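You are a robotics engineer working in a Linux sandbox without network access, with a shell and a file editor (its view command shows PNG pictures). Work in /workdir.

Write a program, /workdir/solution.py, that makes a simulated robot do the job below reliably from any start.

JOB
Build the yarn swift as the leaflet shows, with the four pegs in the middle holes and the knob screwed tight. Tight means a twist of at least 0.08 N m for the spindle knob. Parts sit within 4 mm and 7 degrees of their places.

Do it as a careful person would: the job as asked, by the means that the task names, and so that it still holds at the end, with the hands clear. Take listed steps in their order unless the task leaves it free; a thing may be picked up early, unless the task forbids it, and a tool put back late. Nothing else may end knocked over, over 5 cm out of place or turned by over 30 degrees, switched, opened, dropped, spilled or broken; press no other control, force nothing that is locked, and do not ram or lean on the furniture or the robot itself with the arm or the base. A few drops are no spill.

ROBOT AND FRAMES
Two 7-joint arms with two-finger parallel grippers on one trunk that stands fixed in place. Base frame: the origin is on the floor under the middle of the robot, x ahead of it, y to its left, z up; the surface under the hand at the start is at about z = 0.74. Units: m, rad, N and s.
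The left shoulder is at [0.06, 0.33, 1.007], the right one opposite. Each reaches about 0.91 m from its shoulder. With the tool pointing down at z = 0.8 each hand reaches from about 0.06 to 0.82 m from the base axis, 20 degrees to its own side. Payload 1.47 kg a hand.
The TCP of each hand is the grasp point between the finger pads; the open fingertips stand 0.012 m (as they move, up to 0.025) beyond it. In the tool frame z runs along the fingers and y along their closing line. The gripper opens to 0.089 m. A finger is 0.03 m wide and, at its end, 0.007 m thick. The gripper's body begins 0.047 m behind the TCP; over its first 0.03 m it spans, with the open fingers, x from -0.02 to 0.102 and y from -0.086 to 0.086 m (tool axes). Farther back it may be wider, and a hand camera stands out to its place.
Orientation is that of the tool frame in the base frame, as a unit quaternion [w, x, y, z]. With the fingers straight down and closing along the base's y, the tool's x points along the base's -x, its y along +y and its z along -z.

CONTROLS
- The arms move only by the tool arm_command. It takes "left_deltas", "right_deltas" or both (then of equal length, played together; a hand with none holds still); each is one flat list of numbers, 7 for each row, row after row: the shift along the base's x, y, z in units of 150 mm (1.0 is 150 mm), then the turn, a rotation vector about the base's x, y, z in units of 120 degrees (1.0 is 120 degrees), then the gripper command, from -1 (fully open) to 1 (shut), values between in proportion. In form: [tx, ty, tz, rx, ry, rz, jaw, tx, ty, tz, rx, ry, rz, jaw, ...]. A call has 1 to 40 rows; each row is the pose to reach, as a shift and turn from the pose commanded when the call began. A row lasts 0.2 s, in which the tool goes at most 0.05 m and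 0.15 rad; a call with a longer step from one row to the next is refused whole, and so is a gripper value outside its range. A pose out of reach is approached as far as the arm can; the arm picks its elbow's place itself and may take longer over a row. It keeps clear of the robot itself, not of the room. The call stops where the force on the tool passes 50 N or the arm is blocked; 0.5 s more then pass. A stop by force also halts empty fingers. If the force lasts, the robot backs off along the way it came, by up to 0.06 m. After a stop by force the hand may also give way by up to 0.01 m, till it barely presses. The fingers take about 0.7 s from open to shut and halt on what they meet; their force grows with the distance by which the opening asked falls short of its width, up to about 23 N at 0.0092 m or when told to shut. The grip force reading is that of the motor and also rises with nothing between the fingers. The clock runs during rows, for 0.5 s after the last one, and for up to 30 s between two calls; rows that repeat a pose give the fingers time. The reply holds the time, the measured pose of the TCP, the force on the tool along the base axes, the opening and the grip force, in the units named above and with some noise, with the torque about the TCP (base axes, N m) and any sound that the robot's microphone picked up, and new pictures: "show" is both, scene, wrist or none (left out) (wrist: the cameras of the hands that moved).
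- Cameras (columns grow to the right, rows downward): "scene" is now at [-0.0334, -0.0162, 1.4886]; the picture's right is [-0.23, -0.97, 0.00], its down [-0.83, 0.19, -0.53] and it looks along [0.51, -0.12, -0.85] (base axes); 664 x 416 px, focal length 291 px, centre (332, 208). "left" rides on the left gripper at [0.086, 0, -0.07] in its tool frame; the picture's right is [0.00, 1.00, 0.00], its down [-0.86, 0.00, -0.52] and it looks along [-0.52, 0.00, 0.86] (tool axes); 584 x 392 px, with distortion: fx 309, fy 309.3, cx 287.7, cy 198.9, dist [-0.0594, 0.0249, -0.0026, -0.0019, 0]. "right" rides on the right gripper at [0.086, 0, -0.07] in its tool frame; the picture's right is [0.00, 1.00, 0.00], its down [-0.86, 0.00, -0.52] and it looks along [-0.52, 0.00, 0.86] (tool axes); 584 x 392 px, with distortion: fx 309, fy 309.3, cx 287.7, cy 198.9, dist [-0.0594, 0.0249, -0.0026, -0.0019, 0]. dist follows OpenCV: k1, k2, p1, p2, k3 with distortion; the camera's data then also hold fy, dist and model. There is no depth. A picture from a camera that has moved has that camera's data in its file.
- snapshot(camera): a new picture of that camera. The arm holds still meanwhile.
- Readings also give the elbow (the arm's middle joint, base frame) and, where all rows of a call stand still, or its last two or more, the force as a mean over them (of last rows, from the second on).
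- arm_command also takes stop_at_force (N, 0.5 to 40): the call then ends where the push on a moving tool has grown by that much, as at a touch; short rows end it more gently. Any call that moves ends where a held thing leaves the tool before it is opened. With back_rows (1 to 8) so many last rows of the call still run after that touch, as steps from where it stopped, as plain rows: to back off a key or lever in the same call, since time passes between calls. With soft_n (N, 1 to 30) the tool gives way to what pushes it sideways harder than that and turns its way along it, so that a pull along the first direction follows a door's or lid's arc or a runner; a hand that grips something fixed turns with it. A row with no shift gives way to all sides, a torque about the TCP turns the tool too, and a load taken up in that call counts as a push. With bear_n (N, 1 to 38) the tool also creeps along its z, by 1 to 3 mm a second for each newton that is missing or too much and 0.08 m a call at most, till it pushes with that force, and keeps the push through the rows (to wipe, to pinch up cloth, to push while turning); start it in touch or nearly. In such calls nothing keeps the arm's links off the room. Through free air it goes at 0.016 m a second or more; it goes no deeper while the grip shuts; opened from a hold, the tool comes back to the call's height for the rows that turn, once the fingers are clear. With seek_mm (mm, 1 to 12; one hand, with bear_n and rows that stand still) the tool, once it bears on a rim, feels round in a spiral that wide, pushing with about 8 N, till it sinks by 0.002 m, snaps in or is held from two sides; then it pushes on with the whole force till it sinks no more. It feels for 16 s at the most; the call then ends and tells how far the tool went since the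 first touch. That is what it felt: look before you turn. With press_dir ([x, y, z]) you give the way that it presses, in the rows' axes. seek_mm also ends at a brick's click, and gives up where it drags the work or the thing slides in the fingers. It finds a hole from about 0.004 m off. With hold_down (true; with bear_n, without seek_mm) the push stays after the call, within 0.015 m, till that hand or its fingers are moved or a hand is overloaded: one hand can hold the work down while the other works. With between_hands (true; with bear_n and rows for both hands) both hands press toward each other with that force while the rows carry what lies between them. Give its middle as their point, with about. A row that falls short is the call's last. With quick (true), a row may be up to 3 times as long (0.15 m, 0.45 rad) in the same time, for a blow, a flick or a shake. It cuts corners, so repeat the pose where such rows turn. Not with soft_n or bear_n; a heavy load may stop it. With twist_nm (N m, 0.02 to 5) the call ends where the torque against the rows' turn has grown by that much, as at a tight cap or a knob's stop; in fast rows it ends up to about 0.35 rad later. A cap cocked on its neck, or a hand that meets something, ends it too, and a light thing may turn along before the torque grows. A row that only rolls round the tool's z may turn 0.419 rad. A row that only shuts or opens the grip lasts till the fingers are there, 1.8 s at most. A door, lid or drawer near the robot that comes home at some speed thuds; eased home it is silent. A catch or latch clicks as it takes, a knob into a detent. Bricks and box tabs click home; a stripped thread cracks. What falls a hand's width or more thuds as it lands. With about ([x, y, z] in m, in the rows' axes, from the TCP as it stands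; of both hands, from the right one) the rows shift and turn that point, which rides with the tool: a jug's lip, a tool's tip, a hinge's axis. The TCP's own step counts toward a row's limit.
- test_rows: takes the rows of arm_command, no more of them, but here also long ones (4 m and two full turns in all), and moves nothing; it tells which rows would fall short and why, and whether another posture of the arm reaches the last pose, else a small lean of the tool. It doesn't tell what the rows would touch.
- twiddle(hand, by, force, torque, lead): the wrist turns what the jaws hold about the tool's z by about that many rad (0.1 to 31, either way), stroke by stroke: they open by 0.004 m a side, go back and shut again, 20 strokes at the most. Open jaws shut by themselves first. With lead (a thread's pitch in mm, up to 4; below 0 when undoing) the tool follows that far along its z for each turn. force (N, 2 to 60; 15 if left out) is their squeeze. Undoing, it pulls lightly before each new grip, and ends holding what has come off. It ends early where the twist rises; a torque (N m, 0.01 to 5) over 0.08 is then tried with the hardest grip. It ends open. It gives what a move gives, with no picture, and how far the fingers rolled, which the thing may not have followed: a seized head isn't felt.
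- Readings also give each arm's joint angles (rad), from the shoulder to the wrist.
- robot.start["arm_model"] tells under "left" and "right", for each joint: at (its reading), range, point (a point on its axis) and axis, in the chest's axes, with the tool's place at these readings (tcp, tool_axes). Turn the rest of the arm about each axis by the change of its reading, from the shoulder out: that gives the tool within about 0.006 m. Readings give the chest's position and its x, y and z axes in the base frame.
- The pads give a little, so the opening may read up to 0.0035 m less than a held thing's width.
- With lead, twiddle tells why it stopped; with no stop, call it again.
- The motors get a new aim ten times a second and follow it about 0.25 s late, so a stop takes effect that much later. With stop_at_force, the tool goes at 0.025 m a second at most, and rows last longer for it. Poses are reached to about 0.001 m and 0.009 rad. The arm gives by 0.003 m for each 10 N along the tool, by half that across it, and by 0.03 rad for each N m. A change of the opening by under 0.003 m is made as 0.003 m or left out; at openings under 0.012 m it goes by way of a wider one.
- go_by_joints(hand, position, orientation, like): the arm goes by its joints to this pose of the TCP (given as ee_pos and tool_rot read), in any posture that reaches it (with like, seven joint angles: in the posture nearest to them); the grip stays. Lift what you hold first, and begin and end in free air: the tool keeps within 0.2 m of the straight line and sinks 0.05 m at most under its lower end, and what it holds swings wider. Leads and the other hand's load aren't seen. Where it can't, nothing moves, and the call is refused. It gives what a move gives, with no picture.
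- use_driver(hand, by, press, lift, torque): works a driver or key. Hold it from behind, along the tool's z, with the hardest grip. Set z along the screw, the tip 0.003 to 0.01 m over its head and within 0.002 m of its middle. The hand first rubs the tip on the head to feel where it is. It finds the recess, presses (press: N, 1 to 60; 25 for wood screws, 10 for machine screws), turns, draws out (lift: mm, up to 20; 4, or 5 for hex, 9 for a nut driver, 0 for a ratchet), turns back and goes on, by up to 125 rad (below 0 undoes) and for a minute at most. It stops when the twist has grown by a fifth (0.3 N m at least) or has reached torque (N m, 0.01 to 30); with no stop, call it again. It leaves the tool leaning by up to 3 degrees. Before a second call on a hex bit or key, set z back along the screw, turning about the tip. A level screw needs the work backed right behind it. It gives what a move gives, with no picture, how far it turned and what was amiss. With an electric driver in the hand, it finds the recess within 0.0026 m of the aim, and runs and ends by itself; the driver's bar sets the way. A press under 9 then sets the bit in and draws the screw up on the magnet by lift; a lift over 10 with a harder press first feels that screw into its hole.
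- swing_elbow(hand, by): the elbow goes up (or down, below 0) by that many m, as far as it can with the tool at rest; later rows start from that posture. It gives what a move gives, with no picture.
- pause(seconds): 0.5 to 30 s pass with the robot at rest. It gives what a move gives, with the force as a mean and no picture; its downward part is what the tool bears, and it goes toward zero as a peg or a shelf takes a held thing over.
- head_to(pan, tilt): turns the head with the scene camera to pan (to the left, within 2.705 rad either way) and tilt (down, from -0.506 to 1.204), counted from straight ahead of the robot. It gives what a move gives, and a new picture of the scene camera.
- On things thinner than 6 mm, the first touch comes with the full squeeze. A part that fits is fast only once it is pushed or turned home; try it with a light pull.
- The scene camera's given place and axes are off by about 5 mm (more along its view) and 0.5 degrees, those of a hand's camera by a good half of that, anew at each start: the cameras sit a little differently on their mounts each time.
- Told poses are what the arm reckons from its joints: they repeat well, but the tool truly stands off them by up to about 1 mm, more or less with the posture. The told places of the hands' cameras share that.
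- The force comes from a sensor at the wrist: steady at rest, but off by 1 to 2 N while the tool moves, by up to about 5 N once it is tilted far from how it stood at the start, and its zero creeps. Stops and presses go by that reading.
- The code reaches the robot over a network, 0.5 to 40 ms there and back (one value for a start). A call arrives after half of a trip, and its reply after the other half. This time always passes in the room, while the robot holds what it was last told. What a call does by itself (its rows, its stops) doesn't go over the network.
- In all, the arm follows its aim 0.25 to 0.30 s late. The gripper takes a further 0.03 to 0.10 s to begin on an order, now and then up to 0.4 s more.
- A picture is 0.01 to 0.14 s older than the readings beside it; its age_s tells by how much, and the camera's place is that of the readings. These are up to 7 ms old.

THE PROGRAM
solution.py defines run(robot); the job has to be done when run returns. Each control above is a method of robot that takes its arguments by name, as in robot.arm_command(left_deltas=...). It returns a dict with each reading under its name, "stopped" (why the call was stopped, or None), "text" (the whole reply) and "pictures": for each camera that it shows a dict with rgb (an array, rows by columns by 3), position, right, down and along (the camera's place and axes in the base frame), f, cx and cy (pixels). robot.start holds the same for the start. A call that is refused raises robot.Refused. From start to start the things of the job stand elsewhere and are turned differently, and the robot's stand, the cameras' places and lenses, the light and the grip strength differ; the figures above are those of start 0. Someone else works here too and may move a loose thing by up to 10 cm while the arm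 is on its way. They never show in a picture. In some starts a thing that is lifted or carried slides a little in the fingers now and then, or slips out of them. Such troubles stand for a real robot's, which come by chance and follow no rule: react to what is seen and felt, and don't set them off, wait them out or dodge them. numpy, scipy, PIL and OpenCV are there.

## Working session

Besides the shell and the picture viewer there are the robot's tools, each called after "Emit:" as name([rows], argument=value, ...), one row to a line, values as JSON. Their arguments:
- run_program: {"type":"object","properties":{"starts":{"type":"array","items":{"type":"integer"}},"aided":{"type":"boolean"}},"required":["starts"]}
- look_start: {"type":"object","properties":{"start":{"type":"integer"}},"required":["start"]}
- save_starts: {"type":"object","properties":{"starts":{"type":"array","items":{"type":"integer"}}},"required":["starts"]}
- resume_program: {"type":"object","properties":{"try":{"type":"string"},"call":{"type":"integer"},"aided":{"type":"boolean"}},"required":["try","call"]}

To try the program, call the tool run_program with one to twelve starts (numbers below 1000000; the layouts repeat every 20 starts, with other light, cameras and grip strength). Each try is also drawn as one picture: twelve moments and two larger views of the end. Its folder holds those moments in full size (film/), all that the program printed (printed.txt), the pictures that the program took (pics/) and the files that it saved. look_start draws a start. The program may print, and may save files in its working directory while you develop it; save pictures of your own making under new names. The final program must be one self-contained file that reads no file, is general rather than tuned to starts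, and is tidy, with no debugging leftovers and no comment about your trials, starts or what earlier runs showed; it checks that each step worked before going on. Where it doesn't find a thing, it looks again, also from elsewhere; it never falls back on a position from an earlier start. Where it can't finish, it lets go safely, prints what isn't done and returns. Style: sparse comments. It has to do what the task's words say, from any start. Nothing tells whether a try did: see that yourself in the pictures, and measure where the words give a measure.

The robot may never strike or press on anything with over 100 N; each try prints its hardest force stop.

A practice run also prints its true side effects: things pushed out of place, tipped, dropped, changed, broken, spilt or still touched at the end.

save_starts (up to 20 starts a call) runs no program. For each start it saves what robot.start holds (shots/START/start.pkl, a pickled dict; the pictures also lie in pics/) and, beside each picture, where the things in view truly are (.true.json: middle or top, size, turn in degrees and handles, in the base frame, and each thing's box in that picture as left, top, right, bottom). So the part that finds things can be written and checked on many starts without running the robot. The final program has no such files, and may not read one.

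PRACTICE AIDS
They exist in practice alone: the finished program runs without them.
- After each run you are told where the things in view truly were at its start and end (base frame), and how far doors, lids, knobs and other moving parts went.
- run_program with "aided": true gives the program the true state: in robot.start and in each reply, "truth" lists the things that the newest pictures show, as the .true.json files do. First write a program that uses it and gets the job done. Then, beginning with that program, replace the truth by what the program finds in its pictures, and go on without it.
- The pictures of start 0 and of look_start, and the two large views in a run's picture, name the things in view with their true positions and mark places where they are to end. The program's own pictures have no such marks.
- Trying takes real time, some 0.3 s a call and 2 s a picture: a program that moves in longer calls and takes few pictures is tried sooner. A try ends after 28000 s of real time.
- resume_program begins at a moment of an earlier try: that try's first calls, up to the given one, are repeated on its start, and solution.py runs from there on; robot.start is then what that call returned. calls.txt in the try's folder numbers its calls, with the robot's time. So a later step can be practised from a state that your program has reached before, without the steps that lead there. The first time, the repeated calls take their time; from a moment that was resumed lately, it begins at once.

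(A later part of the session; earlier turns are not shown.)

```bash
cd /workdir && cat src/g_scene.py
```

```text
# ---------------------------------------------------------------- what is where

# height of the underside above the table, and turn from the spindle foot
SEATS = {'spindle foot': (0.0, 0.0), 'cross foot': (0.0, np.pi / 2), 'ring': (0.018, 0.0),
         'lower arm': (0.038, 0.0), 'upper arm': (0.038, np.pi / 2), 'knob': (0.055, 0.0)}
# how far a fit may shift and turn things
LYING = (0.004, 0.004, 0.001, 0.003, 0.003, 0.03)
LEANING = (0.004, 0.004, 0.0015, 0.015, 0.015, 0.03)
SEATED = (0.002, 0.002, 0.003, 0.02, 0.02, 0.03)
REACHED = (0.001, 0.001, 0.0005, 0.002, 0.002, 0.01)
UNSURE = (0.006, 0.006, 0.006, 0.01, 0.01, 0.01)
FALLEN = (0.01, 0.01, 0.01, 0.15, 0.15, 0.15)
LEVEL = (0.01, 0.01, 0.01, 0.005, 0.005, 0.15)
SPINNING = (0.0004, 0.0004, 0.0002, 0.001, 0.001, 0.05)
LAP_PLAY = (0.0002, 0.0002, 0.0001, 0.001, 0.001, 0.012)
NARROW, FINE, WIDE = (3, 2.5, 2, 2), (9, 6, 4, 2.5, 2, 2), (14, 9, 6, 4, 2.5, 2, 2)


def log(*words):
    pass


def seat_on(foot, name):
    height, turned = SEATS[name]
    return foot @ flat(0, 0, height, turned)


def peg_seats(lower, upper):
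    return [arm @ pose([s * MIDDLE_HOLE, 0, ARM[2] - TENON]) for arm in (lower, upper) for s in (-1, 1)]


def rack_seats(holder):
    sides = (-HOLDER_PITCH / 2, HOLDER_PITCH / 2)
    return [holder @ pose([x, y, HOLDER[2] - TENON]) for x in sides for y in sides]


def at_seat(body, seat):
    """The knob counts while it is still high on its thread."""
    miss = inverse(seat) @ body.T
    log('seated', body.name, miss[:3, 3] * 1000, np.degrees(lean_of(miss)), np.degrees(wrap(yaw_of(miss), np.pi)))
    askew = miss[2, 2] < np.cos(0.09) or body.name in BARS and abs(wrap(yaw_of(miss), np.pi)) > 0.09
    return np.hypot(*miss[:2, 3]) < 0.003 and -0.004 < miss[2, 3] < 0.003 + THREAD * (body.name == 'knob') and not askew


def nearest_turn(T, like, period):
    """T, turned about its own z by whole periods to come nearest to another pose."""
    miss = yaw_of(like) - yaw_of(T)
    return T @ flat(0, 0, 0, miss - wrap(miss, period))


def settle(bodies):
    """Sets bodies whose first about rests on the bare table exactly so; tells whether it does."""
    lead = bodies[0]
    T = on_table(lead.T)
    if lead.name in BARS:
        T = on_table(lead.T @ inverse(lead.lying)) @ lead.lying
    elif lead.T[2, 2] < -0.85:
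        T = upturned(lead.name, T)
    elif not lead.upright:
        T = on_side(lead.name, flat(*lead.middle[:2], TABLE, np.arctan2(lead.T[1, 2], lead.T[0, 2])))
    level = np.linalg.norm(T[:3, 2] - lead.T[:3, 2]) < max(0.03, 0.0055 / LOOKS[lead.name][1])
    resting = level and abs(T[2, 3] - lead.T[2, 3]) < 0.004
    if resting:
        carry(bodies, T @ inverse(lead.T))
    return resting


class Scene:
    """The parts and their poses, kept up to date from pictures."""

    def __init__(self):
        self.parts = {name: part(name, flat(0.45, 0, TABLE)) for name in (*SEATS, 'holder')}
        self.pegs = [part('peg', T) for T in rack_seats(self.parts['holder'].T)]
        self.racked, self.built = list(self.pegs), []
        self.lost = [*self.parts.values(), *self.pegs]
        self.seen, self.handled, self.room = set(), set(), None

    def bodies(self, *without):
        return [body for body in [*self.parts.values(), *self.pegs] if body not in without and body not in self.lost]

    def company(self, body):
        """The bodies that go where this one goes."""
        if body in self.built:
            return list(self.built)
        if body in self.racked or body.name == 'holder':
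            return [self.parts['holder'], *self.racked]
        return [body]

    def is_loose(self, body):
        return body not in [*self.built, *self.racked, self.parts['holder']]

    def is_hidden(self, view, body):
        return len(view.edges(body, self.bodies(*self.company(body)))[0]) < 0.4 * len(view.edges(body, [])[0])

    def lose(self, body):
        self.lost += [other for other in self.company(body) if other not in self.lost]

    def put(self, body, T):
        bodies = self.company(body)
        carry(bodies, T @ inverse(body.T))
        self.lost = [other for other in self.lost if other not in bodies]

    def seat(self, name):
        T = seat_on(self.parts['spindle foot'].T, name)
        if name == 'upper arm':
            T = flat(*T[:3, 3], yaw_of(self.parts['lower arm'].T) + np.pi / 2)
        return T

    def holes(self):
        return peg_seats(*(self.parts[name].T for name in ARMS))

    def vacant(self):
        planted = [peg for peg in self.pegs if peg in self.built]
        return [k for k, T in enumerate(self.holes()) if all(apart(T, peg.T) > 0.01 for peg in planted)]

    def seats(self, body):
        """Where a loose part can go in the swift as it now stands."""
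        names = [*SEATS, 'peg']
        earlier = names[:names.index(body.name)]
        if not earlier or any(self.parts[name] not in self.built for name in earlier):
            return []
        return [self.holes()[k] for k in self.vacant()] if body.name == 'peg' else [self.seat(body.name)]

    def rack_room(self, body):
        """Where a peg that was taken from the holder may have dropped back into it."""
        seats = rack_seats(self.parts['holder'].T) if body.name == 'peg' else []
        return [T for T in seats if all(apart(T, peg.T) > 0.01 for peg in self.racked)]

    def survey(self, view):
        """First guesses for all parts from a picture of the head camera."""
        for notched, plain in (FEET, ARMS):
            pair = [part(plain, T) for score, T in candidates(view, plain, count=2) if score > 0.7]
            for body in pair:
                fit([view], [Group([body], LYING)], reaches=(3, 2, 2))
            pair.sort(key=lambda body: -notch_shows(view, body))
            names = (plain,) if len(pair) == 1 and notch_shows(view, pair[0]) < 0.02 else (notched, plain)
            for name, body in zip(names, pair):
                self.put(self.parts[name], on_table(body.T))
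        for name, least in (('holder', 0.5), ('ring', 0.6), ('knob', 0.6)):
            for score, T in candidates(view, name, self.bodies(), count=1):
                if score > least:
                    self.put(self.parts[name], T)

    def track(self, view, bodies, spread=LYING, starts=None, reaches=FINE, least=0.65, frame=None, joints=()):
        """Fits bodies that move as one, but for their joints; they stay put unless the picture bears a fit out."""
        before = [body.T for body in bodies]
        others, best = self.bodies(*bodies), (0.0, before)
        spread = spread if view.mount.sure else np.maximum(spread, UNSURE)
        for start in [before[0]] if starts is None else starts:
            for body, T in zip(bodies, before):
                body.T = start @ inverse(before[0]) @ T
            fit([view], [Group(bodies, spread, frame), *(Group(*joint) for joint in joints)], others, reaches)
            best = max(best, (agreement(view, bodies, others), [body.T for body in bodies]), key=lambda pair: pair[0])
            if best[0] > 0.92 and bodies[0].name not in ROUND:
                break
        log('track', view, bodies, others, best)
        for body, T in zip(bodies, best[1] if best[0] >= least else before):
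            body.T = T
        return best[0] if best[0] >= least else 0.0

    def guesses(self, view, body, near, z=TABLE, period=np.pi):
        """Spots where the picture shows the part's colour and outline, and no other known part is."""
        others = self.bodies(*self.company(body))
        found = candidates(view, body.name, (), near, 0.2, z) if body.upright and body.name != 'peg' else []
        spots = [nearest_turn(T, body.T, np.pi / 2 if body.name == 'holder' else period) for _, T in found
                 if not any(np.linalg.norm(T[:3, 3] - other.T[:3, 3]) < 0.015 for other in others)
                 and (body in self.lost or not self.room.is_taken(T[:3, 3]))]
        return [T @ pose([along, 0, 0]) for along in ((0, 0.012, -0.012) if body.name in BARS else (0,)) for T in spots]

    def spot(self, view, body, near=None):
        """Finds a part in a picture: where it was, else by its colour and outline nearby. Tells how well it fits."""
        if body in self.built:
            return self.spot_swift(view, near)
        bodies = self.company(body)
        lead, spread = bodies[0], LYING if settle(bodies) else LEANING
        way = UP if lead.name == 'peg' else np.array([0, 1, 0])
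        starts = [lead.T @ pose(way * offset) for offset in (0, 0.003, -0.003, 0.006, -0.006)]
        if lead.name == 'peg':
            score = self.track(view, bodies, spread, starts, (6, 3, 2, 2), 0.55)
        else:
            score = self.track(view, bodies, spread, least=0.75)
            if lead.name in BARS and score < 0.85:
                # the edge of a close neighbour may have drawn the fit aside
                score = self.track(view, bodies, spread, starts, NARROW, max(score + 0.05, 0.75)) or score
        if not score:
            starts = self.guesses(view, lead, lead.middle if near is None else near)
            score = self.track(view, bodies, spread, [lead.T] + starts, WIDE)
        if not score or not right_way_round(view, lead):
            return 0.0
        self.put(lead, lead.T if view.mount.sure else on_table(lead.T))
        if view.mount.sure:
            self.seen.add(lead)
        return score

    def leads(self, paint):
        """Patches of a part's colour on the table, with their places; those on other things come last."""
        found = [(ends, paint.view.sight(ends, TABLE + 0.01).mean(0)) for ends in paint.patches()]
        found = [(ends, place) for ends, place in found if self.room.is_table(place)]
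        return sorted(found, key=lambda lead: self.room.is_taken(lead[1]))

    def seek(self, views, body, near):
        """Finds a lost part, which may also be at a seat, lie on its side, or lean on other things."""
        if not self.is_loose(body) or not views[-1].mount.sure:
            return self.spot(views[-1], body, near)
        others, best = self.bodies(body), (0.0, body.T)
        homes = [(T, self.built) for T in self.seats(body)] + [(T, self.racked) for T in self.rack_room(body)]
        paints = [Paint(view, body.name, others) for view in views]
        starts = [shifted(body.T, (views[0].T[:3, 3] - body.middle) * k) for k in (0, 0.04, -0.04, 0.08, -0.08)]
        starts += [seat for seat, _ in homes]
        for k, (ends, _) in enumerate(self.leads(paints[-1])[:6]):
            ranked = sorted(rests(views[-1], body.name, ends),
                            key=lambda T: -sum(paint.likeness(T) for paint in paints))
            starts += ranked[:4 if k > 1 else 36 if body.name in SQUAT else 8]
        if body.name in BARS and body in self.handled:
            starts = [T for start in starts for T in body.tumbles(start)]
        for body.T in starts:
            fit(views, [Group([body], LEVEL if body.name in SQUAT else FALLEN)], others, WIDE)
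            edges = np.mean([agreement(view, [body], others) for view in views])
            colour = min(paint.likeness(body.T) for paint in paints)
            log('rest', edges, colour, body.T[:3, 3] * 1000, body.T[:3, 2])
            shows = (edges > 0.75 and colour > 0.25
                     or min(edges, colour) > 0.5 and edges + colour > 0.6 + 0.4 * len(views))
            foreign, lowest = self.room.is_taken(body.middle), apply(body.T, underside(body))[:, 2].min() - TABLE
            likely = -0.015 < lowest < 0.075 and not (foreign and body.name == 'peg')
            if shows and likely and all(right_way_round(view, body) for view in views):
                best = max(best, (edges + colour - 0.5 * foreign, body.T), key=lambda pair: pair[0])
        score, body.T = best
        log('sought', len(views), score, body.T[:3, 3] * 1000, body.T[:3, 2])
        if score:
            settle([body])
            self.put(body, body.T)
            for seat, company in homes if len(views) > 1 else ():
                if at_seat(body, seat):
                    company.append(body)
        return score

    def joints(self, bodies):
        """What can turn within the swift: each bar a little in its lap joint, and the arms on the spindle."""
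        pegs = [body for body in bodies if body.name == 'peg']
        bars = [[bar] + [peg for peg in pegs if bar.name in ARMS and abs(apply(inverse(bar.T), peg.T[:3, 3])[1]) < 0.02]
                for bar in bodies if bar.name in BARS]
        top = [body for body in bodies if body.name in ARMS] + pegs
        return [(bar, LAP_PLAY) for bar in bars] + [(top, SPINNING)] * (0 < len(top) < len(bodies))

    def spot_swift(self, view, near=None):
        """Finds what is built; its arms may have turned on the feet."""
        settle(self.built)
        top = [body for body in self.built if body.name in (*ARMS, 'peg')]
        base = [body for body in self.built if body not in top]
        if not self.track(view, self.built, least=0.75, joints=self.joints(self.built)):
            seen, rest = (top, base) if top else (base, [])
            lead, before, joints = seen[0], seen[0].T, self.joints(seen)
            starts = [before @ flat(0, 0, 0, a) for a in (0, -0.08, 0.08, -0.16, 0.16, -0.27, -0.4, -0.55, 0.3, 0.5)]
            found = self.track(view, seen, starts=starts, reaches=WIDE, least=0.65, joints=joints)
            if not found:
                period = np.pi / sum(body.name in BARS for body in seen)
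                starts = self.guesses(view, lead, before[:3, 3] if near is None else near, before[2, 3], period)
                found = self.track(view, seen, starts=[before] + starts, reaches=WIDE, least=0.6, joints=joints)
            if not found:
                return False
            if rest:
                carry(rest, pose(lead.T[:3, 3] - before[:3, 3]))
                turned = yaw_of(lead.T) - yaw_of(before)
                starts = [rest[0].T @ flat(0, 0, 0, a) for a in (turned, 0, turned / 2, turned - 0.12, turned + 0.12)]
                carry(rest, starts[0] @ inverse(rest[0].T))
                self.lost = [body for body in self.lost if body not in self.built]
                self.track(view, rest, SPINNING, starts, least=0.55, joints=self.joints(rest))
        self.put(self.built[0], self.built[0].T)
        return True

    def glance(self, view, *without):
        """Brings the loose parts that a picture shows up to date; a lying peg that doesn't show has rolled off."""
        for body in self.bodies(*self.built, *self.racked, *without):
            if view.shows(body.middle, self.bodies(*self.company(body))):
                if not self.spot(view, body) and body.name == 'peg':
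                    self.lose(body)

    def spot_load(self, view, hand):
        """Fits the held part, which may have slid down and swung between the pads."""
        body = hand.held
        pads = downward(*apply(hand.T, [0, 0, finger_reach(hand.opening) - 0.008]), yaw_of(hand.T))
        before = body.T = view.told @ hand.taken
        score = self.track(view, [body], (0.0007, 0.001, 0.0005, 0.012, 0.008, 0.008), least=0.45, frame=pads)
        shifted_by = np.linalg.norm(((body.T - before)[:3, 3] @ pads[:3, :3])[::2])
        if score < 0.72 or shifted_by > 0.0012:
            # a peg held from above hangs straight, and its dark top shows too little to tell a swing from a slide
            hanging = body.name == 'peg' and hand.hold[2, 2] < -0.87
            swings, play = ((0,), 0.004) if hanging else ((0, 0.1, -0.1, 0.22, -0.22), 0.06)
            starts = [pads @ pose([0, 0, z], turn([0, swing, 0])) @ inverse(pads) @ before
                      for swing in swings for z in (0, 0.004, 0.008)]
            least = max(score - 0.03 if shifted_by > 0.0012 else score + 0.1, 0.6)
            slid = self.track(view, [body], (0.0004, 0.001, 0.003, 0.012, play, 0.008), starts, WIDE, least, pads)
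            if slid:
                score, hand.taken = slid, inverse(view.told) @ body.T
        hand.hold = inverse(hand.T) @ body.T
        log('hold', body.name, score, hand.hold[:3, 3] * 1000, np.degrees(turn_vector((inverse(before) @ body.T)[:3, :3])), shifted_by * 1000)
        return score

    def seated(self, view, body, seat):
        """Whether the picture shows the part at its seat."""
        starts = body.tumbles(body.T)[::2] if body.name in BARS else None
        return self.track(view, [body], SEATED, starts, least=0.55) and at_seat(body, seat)
```

```bash
cd /workdir && cat src/h_plan.py
```

```text
# ---------------------------------------------------------------- planning

# width between the fingers, and how high on the part the fingertips are set
GRIPS = {'spindle foot': (0.036, 0.003), 'cross foot': (0.036, 0.003), 'lower arm': (0.030, 0.003),
         'upper arm': (0.030, 0.003), 'ring': (0.046, 0.004), 'knob': (0.030, 0.005), 'peg': (0.015, 0.058)}
# for a part on its side: cost, place along it, and tilt of the tool
LYING_GRIPS = {'ring': ((0, 0, 0), (0, 0, 1.0)), 'knob': ((0, 0, 0), (0, 0, 1.0)),
               'peg': ((0, 0.005, 0), (0, 0.017, 1.0), (0.3, 0.017, 0.85), (0.3, 0.033, 0), (0.5, -0.018, 0))}
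JAW_PLAY = 0.014
Plan = namedtuple('Plan', 'cost hand hold grasp goal place')


def holds(body):
    """Ways to hold a part as it now rests: (cost, the part's pose in the tool frame)."""
    name = body.name
    width, height = GRIPS[name]

    def tool(x, z, yaw=0.0, tilt=0.0):
        return downward(x, 0, z, yaw) @ tilted(tilt) @ pose([0, 0, -finger_reach(width)])

    if name in BARS:
        return [(cost + 0.5 * (side < 0), inverse(tool(side * x * np.cos(yaw), height, yaw)) @ body.lying)
                for x, cost in ((0.039, 0.0), (0.062, 0.8), (0.09, 1.5)) for side in (1, -1) for yaw in (0, np.pi)]
    if body.upright:
        leans = (0.0, 0.25, 0.5) if name == 'peg' else (0.0,)
        return [(lean * 2, inverse(tool(0, height, tilt=-lean))) for lean in leans]
    lifts = (0.0, 0.0025) if body.middle[2] > TABLE + ROUND[name][1] + 0.003 else (0.0,)
    lying = on_side(name, np.eye(4))
    return [(cost + 600 * lift, inverse(tool(x, 0.003 + lift + 0.015 * np.sin(tilt), yaw, tilt)) @ lying)
            for cost, x, tilt in LYING_GRIPS[name] for yaw in (0, np.pi) for lift in lifts]


def presses(bar):
    """Ways to set the open fingertips just over a bar's top, in the form that holds gives."""
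    top = apply(bar.lying, underside(bar))[:, 2].max() + finger_reach(GRIPS[bar.name][0] + JAW_PLAY) + 0.002
    return [(30 * abs(x), inverse(downward(x, 0, top, yaw)) @ bar.lying)
            for x in (0, 0.065, -0.065) for yaw in (np.pi / 2, -np.pi / 2)]


def spins(T, name):
    """The poses that are the same as T for this part; if it leans or lies, only those that keep the jaws level."""
    count = 2 if name in BARS else 24
    if name in ROUND and lean_of(T) > 0.1:
        T, count = T @ flat(0, 0, 0, np.arctan2(-T[2, 1], -T[2, 0])), 1 + (abs(T[2, 2]) > 0.85)
    return [T @ flat(0, 0, 0, 2 * np.pi * k / count) for k in range(count)]


def least_along(field, x, y, yaw, half):
    """The least value of a map along each of many lines."""
    t = np.linspace(-half, half, 15)[:, None]
    return field[cell_of(np.dstack([x + t * np.cos(yaw), y + t * np.sin(yaw)]))].min(0)


class Planner:
    def __init__(self, scene, hands):
        self.scene, self.hands = scene, hands

    def gap(self, hand, poses, opening):
        """The least distance of the gripper and its load from everything, over these poses."""
        points = gripper_points(opening)
        if hand.held:
            points = np.vstack([points, apply(hand.hold, underside(hand.held))])
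        points = np.vstack([apply(T, points) for T in poses])
        return min(self.scene.room.gaps(points, self.scene.bodies(hand.held)).min(), points[:, 2].min() - TABLE)

    def route(self, hand, target):
        """The clearance and the corners of the best way; loads are carried low, empty hands go high."""
        lowest = min(hand.T[2, 3], target[2, 3], 1.1)
        leaning = max(lean_of(hand.T), lean_of(target)) > 0.35
        heights = np.arange(lowest, 1.11, 0.015)
        ways = [(z, back, plumb) for back in (0.0, 0.1, 0.2) for plumb in {False, leaning} for z in heights]
        if not hand.held and apart(hand.T, target) > 0.03:
            ways.sort(key=lambda way: max(TABLE + 0.17 - way[0], 0))
        routes = []
        for z, back, plumb in ways:
            stops = [at_height(T, max(z, T[2, 3])) for T in (hand.T, target)]
            if back or plumb:
                via = [downward(*T[:3, 3], yaw_of(T)) if plumb else T for T in stops]
                stops[1:1] = [shifted(T, [np.clip(0.3 - T[0, 3], -back, 0), 0, 0]) for T in via]
            poses = stops[:1] + [T for a, b in zip(stops, stops[1:]) for T in hand.line(a, b, 0.012)]
            slack = min(hand.slack(T) for T in poses) - min(0, hand.slack(hand.T), hand.slack(target))
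            routes.append((min(self.gap(hand, poses, hand.opening), 0.025 + 3 * slack), stops))
            if routes[-1][0] >= 0.02:
                break
        return max(routes, key=lambda route: route[0])

    def viewpoint(self, hands, place, yaw=None, height=0.19):
        """A hand, and a pose from which its camera sees a place well."""
        options = []
        for hand, turned, lean, ahead, higher in product(hands, np.arange(16) * np.pi / 8 + (yaw or 0), (0.0, 0.3),
                                                         (0.0, 0.04, -0.04, -0.1), (0.0, 0.035)):
            T = downward(*place[:2], TABLE + height + higher, turned) @ tilted(lean) @ pose([ahead, 0, 0])
            wish = abs(hand.wrist(T)) * 0.02 if yaw is None else abs(wrap(turned - yaw)) * 0.2
            cost = wish + lean + abs(ahead) + 3 * higher - 10 * min(hand.slack(T), 0.02) + 0.1 * apart(T, hand.T)
            options.append((cost, hand, T))
        for _, hand, T in sorted(options, key=lambda option: option[0]):
            if hand.slack(T) > 0 and self.gap(hand, [T], 0.089) > 0.025:
                return hand, T
        return None

    def rate(self, hand, poses, body):
        """The cost of each tool pose for holding a part."""
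        outline = gripper_points(GRIPS[body.name][0] + JAW_PLAY)
        points = np.array([apply(T, outline) for T in poses])
        gaps = self.scene.room.gaps(points, self.scene.bodies(body)).min(1)
        slack = np.array([min(hand.slack(T), hand.slack(shifted(T, UP * 0.09))) for T in poses])
        cost = (30 * np.maximum(0.02 - gaps, 0) + 150 * np.maximum(0.008 - gaps, 0) + 12 * np.maximum(0.05 - slack, 0)
                + 0.03 * np.abs([hand.wrist(T) for T in poses]))
        return np.where((gaps > 0.002) & (slack > 0) & (points[..., 2].min(1) > TABLE), cost, np.inf)

    def is_free(self, body, goal, support):
        return self.scene.room.gaps(apply(goal, underside(body)), self.scene.bodies(body, *support)).min() > 0.004

    def grasps(self, body):
        """The ways to take a part up, as (cost, hand, the tool's pose, hold); none if something lies over it."""
        points, sky = apply(body.T, underside(body)), body.middle + 10 * UP
        for other in self.scene.bodies(*self.scene.company(body)):
            back = inverse(other.T)
            covered = other.shape.hides(apply(back, points), apply(back, sky), -0.002)
            if other.middle[2] > body.middle[2] and covered.any():
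                return []
        starts, found = [body.T] if body.name in BARS else spins(body.T, body.name), []
        for hand, (cost, hold) in product(self.hands, holds(body)):
            # a bar on its edge has to turn its top to the other hand
            if hand.sign * hold[1, 2] < -0.5:
                continue
            poses = [T @ inverse(hold) for T in starts]
            costs = cost + self.rate(hand, poses, body) + [0.3 * hand.repeats(T) for T in poses]
            found.append((costs.min(), hand, poses[costs.argmin()], hold))
        return sorted((grasp for grasp in found if np.isfinite(grasp[0])), key=lambda grasp: grasp[0])

    def transfer(self, body, goals, support=()):
        """The best plan for taking a part to one of the goals, or None."""
        free = [(k, T) for k, goal in enumerate(goals) if self.is_free(body, goal, support)
                for T in spins(goal, body.name)]
        best = None
        for cost, hand, grasp, hold in self.grasps(body) if free else ():
            if best and cost >= best.cost:
                break
            costs = cost + self.rate(hand, [T @ inverse(hold) for _, T in free], body)
            if costs.min() < (best.cost if best else np.inf):
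                k, place = free[costs.argmin()]
                place = place @ inverse(grasp @ hold) @ body.T
                best = Plan(costs.min(), hand, inverse(grasp) @ body.T, grasp, k, place)
        return best

    def goals(self, body):
        """Where a loose part has to go next; one that has fallen over is first righted."""
        if body.name in BARS and not body.upright:
            return [flat(*self.scene.room.meeting(), yaw) @ body.lying for yaw in (0, np.pi)]
        return (body.upright or body.name == 'peg') and self.scene.seats(body) or self.clearings(body, 10)

    def cost(self, body, goals, support=()):
        plan = self.transfer(body, goals, support)
        return plan.cost if plan else 20

    def rehearse(self, site, aside):
        """Goes through the whole job in thought; gives its cost, and the moves that come before the building."""
        scene, foot = self.scene, self.scene.parts['spindle foot']
        before = [(body, body.T) for body in scene.bodies()]
        total, moves, placed = 0.0, [], [foot]
        for body in aside:
            plan = self.transfer(body, self.clearings(body, 3, site))
            total += plan.cost if plan else np.inf
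            if plan:
                body.T = plan.place
                moves.append((body, plan.place))
        if site is not foot.T:
            total += self.cost(foot, [site])
            foot.T = site
            moves.append((foot, site))
        steps = [(scene.parts[name], seat_on(site, name)) for name in list(SEATS)[1:]]
        for body, goal in steps + list(zip(scene.pegs, peg_seats(*(seat_on(site, name) for name in ARMS)))):
            total += self.cost(body, [goal], placed)
            body.T = goal
            placed.append(body)
        for body, T in before:
            body.T = T
        return total, moves

    def sites(self):
        """Places to build at, as (cost for being cramped, pose of the spindle foot, loose parts to set aside first)."""
        scene, room = self.scene, self.scene.room
        foot, loose = scene.parts['spindle foot'], [scene.parts[name] for name in list(SEATS)[1:]]
        x, y, yaw = (np.r_[now, a.ravel()] for now, a in zip((*foot.T[:2, 3], yaw_of(foot.T)), np.meshgrid(
            np.arange(0.25, 0.68, 0.01), np.arange(-0.3, 0.35, 0.01), np.arange(0, np.pi, np.pi / 18))))

        def along(field, half, turns):
            return np.min([np.ones(len(x))] + [least_along(field, x, y, yaw + a, half) for a in turns], 0)

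        # a loose part is in the way only of the bars that are laid before it
        feet_gaps, arm_gaps = {}, {}
        for body in loose:
            field, earlier = room.gap_map([body]), list(SEATS)[:list(SEATS).index(body.name)]
            feet_gaps[body] = along(field, 0.1, [SEATS[name][1] for name in FEET if name in earlier])
            arm_gaps[body] = along(field, 0.15, [SEATS[name][1] for name in ARMS if name in earlier])
        fixed = scene.bodies(foot, *loose)
        low, tall, both = np.minimum(room.gap_map(fixed), room.to_edge), room.gap_map(fixed, 0.038), (0, np.pi / 2)
        feet_gaps[foot], arm_gaps[foot] = along(low, 0.1, both), along(tall, 0.15, both)
        creep = along(tall, 0.15, [a - b for a in both for b in (0.2, 0.4)]) - 0.018
        sweep = tall[cell_of(np.stack([x, y], 1))] - 0.16
        left, right = (np.hypot(x - hand.shoulder[0], y - hand.shoulder[1]) for hand in self.hands)
        basic = (25 * np.maximum(0.025 - creep, 0) + 5 * np.maximum(0.02 - sweep, 0)
                 + 10 * np.maximum(left - 0.58, 0) + 10 * np.maximum(right - 0.52, 0)
                 + 0.3 * np.hypot(x - x[0], y - y[0]) + 0.7 * (np.arange(len(x)) > 0))
        sites = []
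        for aside in (choice for count in range(4) for choice in combinations(loose, count)):
            feet, arms = (np.min([gaps[body] for body in gaps if body not in aside], 0) - 0.02
                          for gaps in (feet_gaps, arm_gaps))
            moving = sum(0.8 + 0.5 * (body.name in BARS) for body in aside)
            cost = basic + 40 * np.maximum(0.035 - feet, 0) + 25 * np.maximum(0.04 - arms, 0) + moving
            cost[np.minimum(feet, arms) < 0.008] = np.inf
            for _ in range(5):
                k = cost.argmin()
                sites.append((cost[k], flat(x[k], y[k], TABLE, yaw[k]) if k else foot.T, aside))
                cost[(np.hypot(x - x[k], y - y[k]) < 0.025) & (np.abs(wrap(yaw - yaw[k], np.pi)) < 0.3)] = np.inf
        return sorted((site for site in sites if np.isfinite(site[0])), key=lambda site: site[0])

    def preparations(self):
        """The moves, as (part, pose), that leave the spindle foot at a good place with room round it."""
        options = [(np.inf, [])]
        for count, (cost, site, aside) in enumerate(self.sites()[:30]):
            best = cheapest(options)[0]
            if cost + 1.5 > best or count > 7 and best < 20:
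                break
            total, moves = self.rehearse(site, aside)
            options.append((cost + total, moves))
            log('site', site[:2, 3] * 1000, np.degrees(yaw_of(site)), [b.name for b in aside], len(moves), cost, cost + total)
        return cheapest(options)[1]

    def clearings(self, body, count, site=None, lying=False):
        """Poses at so many spots on the open table, near to the part and out of the way of a swift at the site."""
        scene = self.scene
        site = scene.parts['spindle foot'].T if site is None else site
        x, y, yaw = (a.ravel() for a in np.meshgrid(
            np.arange(0.2, 0.7, 0.02), np.arange(-0.4, 0.5, 0.02), np.arange(0, np.pi, np.pi / 12)))
        swift = [] if body.name == 'spindle foot' else [part(name, seat_on(site, name)) for name in ARMS]
        field = np.minimum(scene.room.gap_map(scene.bodies(body) + swift), scene.room.to_edge + 0.02)
        if body.name == 'peg':
            field = np.minimum(field, np.hypot(GRID_X - site[0, 3], GRID_Y - site[1, 3]) - 0.16)
        _, length, width, _ = LOOKS[body.name]
        gap = least_along(field, x, y, yaw, (length - width) / 2 * (body.name in BARS)) - GRIPS[body.name][0] / 2
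        cost = (30 * np.maximum((0.045 if body.upright else 0.09) - gap, 0)
                + np.hypot(x - body.T[0, 3], y - body.T[1, 3]) + np.hypot(x - site[0, 3], y - site[1, 3]))
        to_edge = least_along(scene.room.to_edge, x, y, yaw, length / 2)
        cost[(gap < 0.01) | (to_edge < (0.06 if lying else 0.01))] = np.inf
        spots = []
        while len(spots) < count and np.isfinite(cost[k := cost.argmin()]):
            spots.append(flat(x[k], y[k], TABLE, yaw[k]))
            cost[np.hypot(x - x[k], y - y[k]) < 0.04] = np.inf
        if lying and body.name in BARS:
            return [spot @ flat(0, 0, 0, yaw) @ body.lying for spot in spots for yaw in (0, np.pi)]
        if lying:
            return [on_side(body.name, spot @ flat(0, 0, 0, a * np.pi / 4)) for spot in spots for a in range(8)]
        return spots

    def unloading(self, hand):
        """Where the hand, pointing down, can put its load on the table, or None."""
        body, options = hand.held, [(np.inf, None)]
        outline = np.vstack([gripper_points(hand.opening), apply(hand.hold, underside(body))])
        middle = apply(inverse(hand.T), body.middle)
        for spot, yaw in product(self.clearings(body, 12), np.arange(8) * np.pi / 4):
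            T = spot @ downward(0, 0, outline[:, 2].max() + 0.001, yaw) @ pose([-middle[0], -middle[1], 0])
            if self.is_free(body, T @ hand.hold, ()):
                cost = self.rate(hand, [T], body)[0] + apart(T, hand.T) + 0.5 * abs(np.sin(yaw))
                options.append((cost, T @ hand.hold))
        return cheapest(options)[1]

    def handle(self, moved, motion):
        """The best (cost, hand, bar, hold) for steering bodies by one of their bars."""
        ways = [(cost, hand, bar, hold) for hand in self.hands for bar in moved if bar.name in BARS
                for cost, hold in (holds if bar in self.scene.built else presses)(bar)]
        costs = np.zeros(len(ways))
        for step in (motion, inverse(motion)):
            costs += [0.2 * cost + self.rate(hand, [bar.T @ inverse(hold)], bar)[0] for cost, hand, bar, hold in ways]
            carry(moved, step)
        return costs.min(), *ways[costs.argmin()][1:]

    def slides(self, moved, body):
        """Shifts of the swift or of a loose bar that may make room round a part, and meet nothing."""
        scene, room = self.scene, self.scene.room
        bars = [apply(bar.T, underside(bar)) for bar in moved if bar.name in BARS]
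        own, others = apply(body.T, underside(body)), scene.bodies(body, *moved)
        near, now = room.gaps(own, moved).min(), room.gaps(np.vstack(bars), others).min()
        rim = min(room.to_edge[cell_of(np.vstack(bars[:2]))].min() - 0.001, 0.005)
        for length, angle in product((0.025, 0.05, 0.08), np.arange(12) * np.pi / 6) if near < 0.06 else ():
            shifts = np.outer([0.25, 0.5, 0.75, 1], turn(UP * angle)[:, 0] * length)[:, None]
            if (room.gaps(own - shifts, moved).min() > min(near - 0.002, 0.005)
                    and room.gaps(np.vstack(bars) + shifts, others).min() > min(now - 0.001, 0.008)
                    and room.to_edge[cell_of(np.vstack(bars[:2]) + shifts[-1])].min() > max(rim, 0)):
                yield shifts[-1, 0]

    def hindrance(self, body):
        """The cost of taking a part to its goal: over 20 if it can only be taken up, and 40 if not even that."""
        plan = self.transfer(body, self.goals(body), self.scene.built)
        return plan.cost if plan else min([40] + [20 + grasp[0] for grasp in self.grasps(body)])

    def way_clearing(self, body):
        """What to move so that a part can be taken to its goal, where to, and whether by sliding."""
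        scene, options = self.scene, [(self.hindrance(body) - 1, None, None, False)]
        loose = list(filter(scene.is_loose, scene.bodies()))
        moves = [(other, T, False) for other in loose
                 for T in self.clearings(other, 6 if other is body else 3, lying=not other.upright)]
        moves += [(other, shifted(other.T, shift), True) for other in loose + scene.built[:1] if other.name in BARS
                  for shift in self.slides(scene.company(other), body)]
        for other, T, sliding in moves:
            before = other.T
            if sliding:
                first = 1 + 10 * apart(T, before) + self.handle(scene.company(other), T @ inverse(before))[0]
            else:
                first = self.cost(other, [T])
            if first < min(cheapest(options)[0], 20):
                scene.put(other, T)
                options.append((first + self.hindrance(body), other, T, sliding))
                scene.put(other, before)
        return cheapest(options)[1:]
```

```bash
cd /workdir && sed -n 1,300p src/i_job.py
```

```text
# ---------------------------------------------------------------- the job

PITCH, PRESS, TIGHT, STROKE = 0.00125, 9.0, 0.08, 1.9


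class Trouble(Exception):
    """A step didn't go as planned and has to be looked at anew."""


class Job:
    def __init__(self, robot):
        self.robot = robot
        self.hands = [Hand(robot, side) for side in ('left', 'right')]
        self.scene = Scene()
        self.planner = Planner(self.scene, self.hands)
        self.head, self.sought = Mount(), []
        self.mapped = self.tight = self.checked = False

    # ------------------------------------------------------------ moving about

    def wake(self):
        """Draws both hands back from the start, before anything is known of the table."""
        for hand in self.hands:
            back = np.array([0.34, hand.sign * max(0.36, abs(hand.T[1, 3]) - 0.15), 1.05]) - hand.T[:3, 3]
            count = int(np.linalg.norm(back) / 0.04) + 1
            hand.follow([shifted(hand.T, back * k / count) for k in range(1, count + 1)])
            hand.straighten(hand.rest)

    def travel(self, hand, target):
        """Up, across and down to the target, with the other hand out of the way."""
        if target is not hand.rest:
            self.park(self.hands[hand is self.hands[0]])
        gap, stops = self.planner.route(hand, target)
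        if gap < 0.003 and target is not hand.rest:
            raise Trouble(f'no free way for the {hand.side} arm')
        poses = hand.line(hand.T, stops[0], 0.025) if stops[0][2, 3] > hand.T[2, 3] + 0.001 else []
        for a, b in zip(stops, stops[1:]):
            poses += poses[-1:] + hand.line(a, b, 0.035)
        if stops[-1][2, 3] > target[2, 3] + 0.001:
            poses += poses[-1:] + hand.line(stops[-1], target, 0.02)
        stopped = hand.follow(poses + poses[-1:])
        self.check_hold(hand)
        if stopped or np.abs(hand.T - target).max() > 0.04 or np.linalg.norm(hand.T[:3, 3] - target[:3, 3]) > 0.008:
            if not stopped and target is not hand.rest:
                hand.missed.append(target)
            raise Trouble(f"the {hand.side} arm didn't get there")

    def park(self, hand):
        if apart(hand.T, hand.rest) > 0.02:
            self.travel(hand, hand.rest)
        if not hand.held and hand.twisted():
            hand.straighten(hand.rest)

    # ------------------------------------------------------------ looking

    def overview(self):
        for hand in self.hands if self.scene.room else ():
            self.park(hand)
        return View(self.robot.head_to(pan=0.0, tilt=1.0)['pictures']['scene'], self.head)

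    def map_room(self):
        """Maps the free space anew, with the head camera set true by the parts whose places are known."""
        view, bodies = self.overview(), self.scene.bodies()
        set_true(view, bodies)
        log('head', self.head.T[:3, 3] * 1000, np.degrees(turn_vector(self.head.T[:3, :3])))
        self.scene.room, self.mapped = Room(view, bodies), True

    def look_at(self, place, hands=None, yaw=None, height=0.19):
        found = self.planner.viewpoint(hands or self.hands, place, yaw, height)
        if not found:
            raise Trouble('no hand can look there')
        self.travel(*found)
        return found[0].look()

    def see(self, body):
        """Looks at a part that ought to lie on the table; tells whether it is where it was thought to be."""
        self.scene.seen.add(body)
        before, view = body.T, self.look_at(body.middle)
        if not self.scene.spot(view, body):
            self.scene.lose(body)
            raise Trouble(f'the {body.name} is not where it was')
        self.scene.glance(view, body)
        return apart(before, body.T) < 0.012

    def survey(self):
        self.wake()
        view = self.overview()
        self.scene.survey(view)
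        self.scene.room = Room(view, self.scene.bodies())

    def calibrate(self, hand):
        """Fits the camera's true place on the hand from views of one bar from several sides."""
        scene = self.scene
        bars = [scene.parts[name] for name in BARS[1:] if scene.parts[name] not in scene.lost]
        if not bars:
            return self.find(scene.parts['cross foot'])
        body = min(bars, key=lambda bar: abs(apart(bar.T, pose(hand.shoulder)) - 0.4) + 0.1 * (bar.name in FEET))
        views, places = [], []
        for wrist, height in ((-1.9, 0.19), (-0.3, 0.15), (1.5, 0.17)):
            views.append(self.look_at(body.T[:3, 3], [hand], hand.bearing(body.T) + np.pi + wrist, height))
            if not scene.spot(views[-1], body):
                scene.lose(body)
                raise Trouble(f'the {body.name} is not where it was')
            places.append(body.T[:3, 3])
        body.T = pose(np.mean(places, 0), body.T[:3, :3])
        fit(views, [Group([body], (0.004, 0.004, 0, 0, 0, 0.03))], scene.bodies(body),
            reaches=(20, 16, 12, 8, 6, 4, 2.5, 2, 2), with_mount=True)
        scores = [agreement(view, [body], scene.bodies(body)) for view in views]
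        log('cal', hand.mount.T[:3, 3] * 1000, np.degrees(turn_vector(hand.mount.T[:3, :3])), np.array(scores))
        if min(scores) < 0.65:
            hand.mount.T, body.T = np.eye(4), pose(places[-1], body.T[:3, :3])
            raise Trouble(f"the {hand.side} camera's views don't agree")
        hand.mount.sure = True
        for view in views:
            scene.glance(view)

    def find(self, body):
        """Looks for a part: where it was last, where the head camera suspects it, round the swift, then all over."""
        scene = self.scene
        lead = scene.company(body)[0]
        self.sought.append(body)

        def looks():
            yield lead.middle, None
            leads = [place for _, place in scene.leads(Paint(self.overview(), lead.name, scene.bodies()))]
            yield from product(leads[:2], (None, np.pi / 2))
            for corner in np.arange(1, 8, 2) * np.pi / 4 if scene.built else ():
                T = scene.built[0].T @ flat(0, 0, 0, corner)
                yield apply(T, [-0.05, 0, 0]), yaw_of(T)
            yield from product(leads[2:6] + scene.room.tour(), (None, np.pi / 2))

        for place, yaw in looks():
            with suppress(Trouble):
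                if self.examine(lead, place, yaw):
                    self.sought.remove(body)
                    self.mapped = False
                    return
        scene.lose(lead)
        raise Trouble(f"the {lead.name} can't be found")

    def examine(self, body, place, yaw):
        """Looks for a lost part round a place; a loose one has to show from a second side too."""
        scene, views = self.scene, []
        for height in (0.24, 0.19 if body.name in BARS else 0.15):
            view = self.look_at(place, yaw=yaw, height=height)
            views.append(view)
            scene.lose(body)
            scene.glance(view)
            if scene.built and body not in scene.built and view.inside(view.project(scene.built[0].middle), 60):
                scene.spot_swift(view)
            if not scene.seek(views, body, place):
                return False
            if not scene.is_loose(body) or not view.mount.sure:
                break
            hand = next(hand for hand in self.hands if hand.view is view)
            place, yaw = body.middle, yaw_of(hand.T) - np.copysign(1.4, hand.wrist(hand.T))
        return True

    # ------------------------------------------------------------ handling

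    def check_hold(self, hand):
        body = hand.held
        if body and hand.opening < hand.width - 0.006:
            hand.held = None
            self.scene.lose(body)
            raise Trouble(f'the {body.name} slipped out of the fingers')

    def reach_for(self, hand, body, hold):
        """Sets the open fingers round a part, looking on the way; False if it has to be planned anew."""
        scene = self.scene
        hand.grip(GRIPS[body.name][0] + JAW_PLAY)
        grasp = body.T @ inverse(hold)
        heights = [z for z in (0.16, 0.12, 0.09) if hand.slack(shifted(grasp, UP * z)) > 0.005]
        for height in heights[:1] + [0.05]:
            planned = body.T
            self.travel(hand, shifted(grasp, UP * height))
            view = hand.look()
            if not scene.spot(view, body):
                if height < 0.1 and heights:
                    return False
                scene.lose(body)
                raise Trouble(f'the {body.name} is not where it was')
            if height > 0.1:
                scene.glance(view, *scene.company(body))
            if apart(planned, body.T) > 0.006 or np.abs(planned - body.T).max() > 0.08:
                return False
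            grasp = body.T @ inverse(hold)
        if self.planner.rate(hand, [grasp], body)[0] == np.inf:
            return False
        hand.move(at_height(grasp, hand.T[2, 3]), shifted(grasp, UP * 0.035), step=0.015, rest=0)
        if hand.move(grasp, step=0.004, stop_at_force=4):
            scene.lose(body)
            raise Trouble(f'the fingers met something at the {body.name}')
        view = hand.look()
        return scene.is_hidden(view, body) or bool(scene.track(view, scene.company(body), REACHED, least=0.5))

    def seize(self, hand, body, hold):
        """Shuts the fingers on a part that the hand has just looked at."""
        hand.width = size_of(body.name)[2] if abs(hold[1, 2]) > 0.7 else GRIPS[body.name][0]
        hand.grip(0)
        self.scene.handled.add(body)
        if abs(hand.opening - hand.width + 0.001) > 0.004:
            self.scene.lose(body)
            raise Trouble(f"the fingers didn't shut on the {body.name}")
        hand.held, hand.hold = body, inverse(hand.T) @ body.T
        hand.hold[1, 3] = hold[1, 3]
        hand.taken = inverse(hand.view.told) @ hand.T @ hand.hold

    def pick(self, body, goals):
        """Takes a part up so that it can be put at one of the goals."""
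        scene = self.scene
        for _ in range(5):
            plan = self.planner.transfer(body, goals, scene.built)
            if not plan:
                raise Trouble(f'no way to take the {body.name}')
            hand = plan.hand
            hand.tried.append(plan.grasp)
            log('plan', body.name, plan.cost, hand.side, plan.grasp[:3, 3], yaw_of(plan.grasp), lean_of(plan.grasp))
            if hand.twisted():
                self.park(hand)
            if self.reach_for(hand, body, plan.hold):
                break
        else:
            scene.lose(body)
            raise Trouble(f"can't get at the {body.name}")
        self.seize(hand, body, plan.hold)
        if body in scene.racked:
            scene.racked.remove(body)
        hand.move(shifted(hand.T, UP * 0.025), step=0.005)
        self.check_hold(hand)
        scene.spot_load(hand.look(), hand)
        return plan

    def release(self, hand):
        """Opens the fingers a little and draws them up."""
        body, hand.held = hand.held, None
        if hand.jaw == 1:
            hand.grip((GRIPS[body.name][0] if body else hand.opening) + JAW_PLAY)
        hand.move(shifted(hand.T, UP * 0.035), step=0.007, rest=0)

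    def set_down(self, hand, goal):
        """Puts the held part on the table."""
        self.travel(hand, shifted(goal @ inverse(hand.hold), UP * 0.03))
        self.scene.spot_load(hand.look(), hand)
        target = goal @ inverse(hand.hold)
        hand.move(at_height(target, hand.T[2, 3]), shifted(target, UP * 0.02), step=0.006, rest=0)
        hand.move(shifted(target, -UP * 0.005), step=0.002, rest=0, stop_at_force=3)
        self.check_hold(hand)
        self.release(hand)

    def move_over(self, body, goals):
        """Takes a loose part to another place on the table."""
        plan = self.pick(body, goals)
        self.set_down(plan.hand, plan.place)
        self.see(body)

    def make_way(self, body):
        """Moves something that keeps a part from being taken to its goal; False if no move helps."""
        other, goal, sliding = self.planner.way_clearing(body)
        log('make way', body.name, other and other.name, goal if goal is None else goal[:3, 3], sliding)
        if sliding:
            self.steer(self.scene.company(other), [pose((goal - other.T)[:3, 3] * t) for t in np.arange(1, 17) / 16])
            self.scene.lose(body)
        elif other:
            self.move_over(other, [goal])
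        return bool(other)

    def free_bar(self):
        """Makes room round a loose bar that can't be gripped; False if there was none to make."""
        bars = [body for body in self.scene.bodies(*self.scene.built) if body.name in BARS]
        return any(self.make_way(bar) for bar in bars if not self.planner.grasps(bar))

    def choose(self, bodies):
        """The first of the parts that can be taken to its goal; None if something was moved to make way for one."""
        for body in bodies:
            if self.planner.hindrance(body) < 20:
                return body
            if self.make_way(body):
                return None
        if not self.free_bar():
            self.scene.lose(bodies[0])
            raise Trouble(f'no way to take the {bodies[0].name}')

    def steer(self, moved, motions):
        """Moves bodies level through these motions: the swift by a grip on a bar, a loose bar by a push on its top."""
        cost, hand, bar, hold = self.planner.handle(moved, motions[-1])
        if np.isinf(cost) or not self.reach_for(hand, bar, hold):
            raise Trouble(f"can't get hold of the {bar.name}")
        start = hand.T
        if bar in self.scene.built:
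            hand.grip(0)
            hand.follow([motion @ start for motion in motions], stop_at_force=8)
        else:
            hand.follow([start] * 5 + [motion @ start for motion in motions], bear_n=4)
        carry(moved, on_table(hand.T) @ inverse(on_table(start)))
        self.release(hand)

    def turn_over(self, bar):
        """Passes a bar that has fallen over from one hand to the other, which so gets it the right way up."""
```

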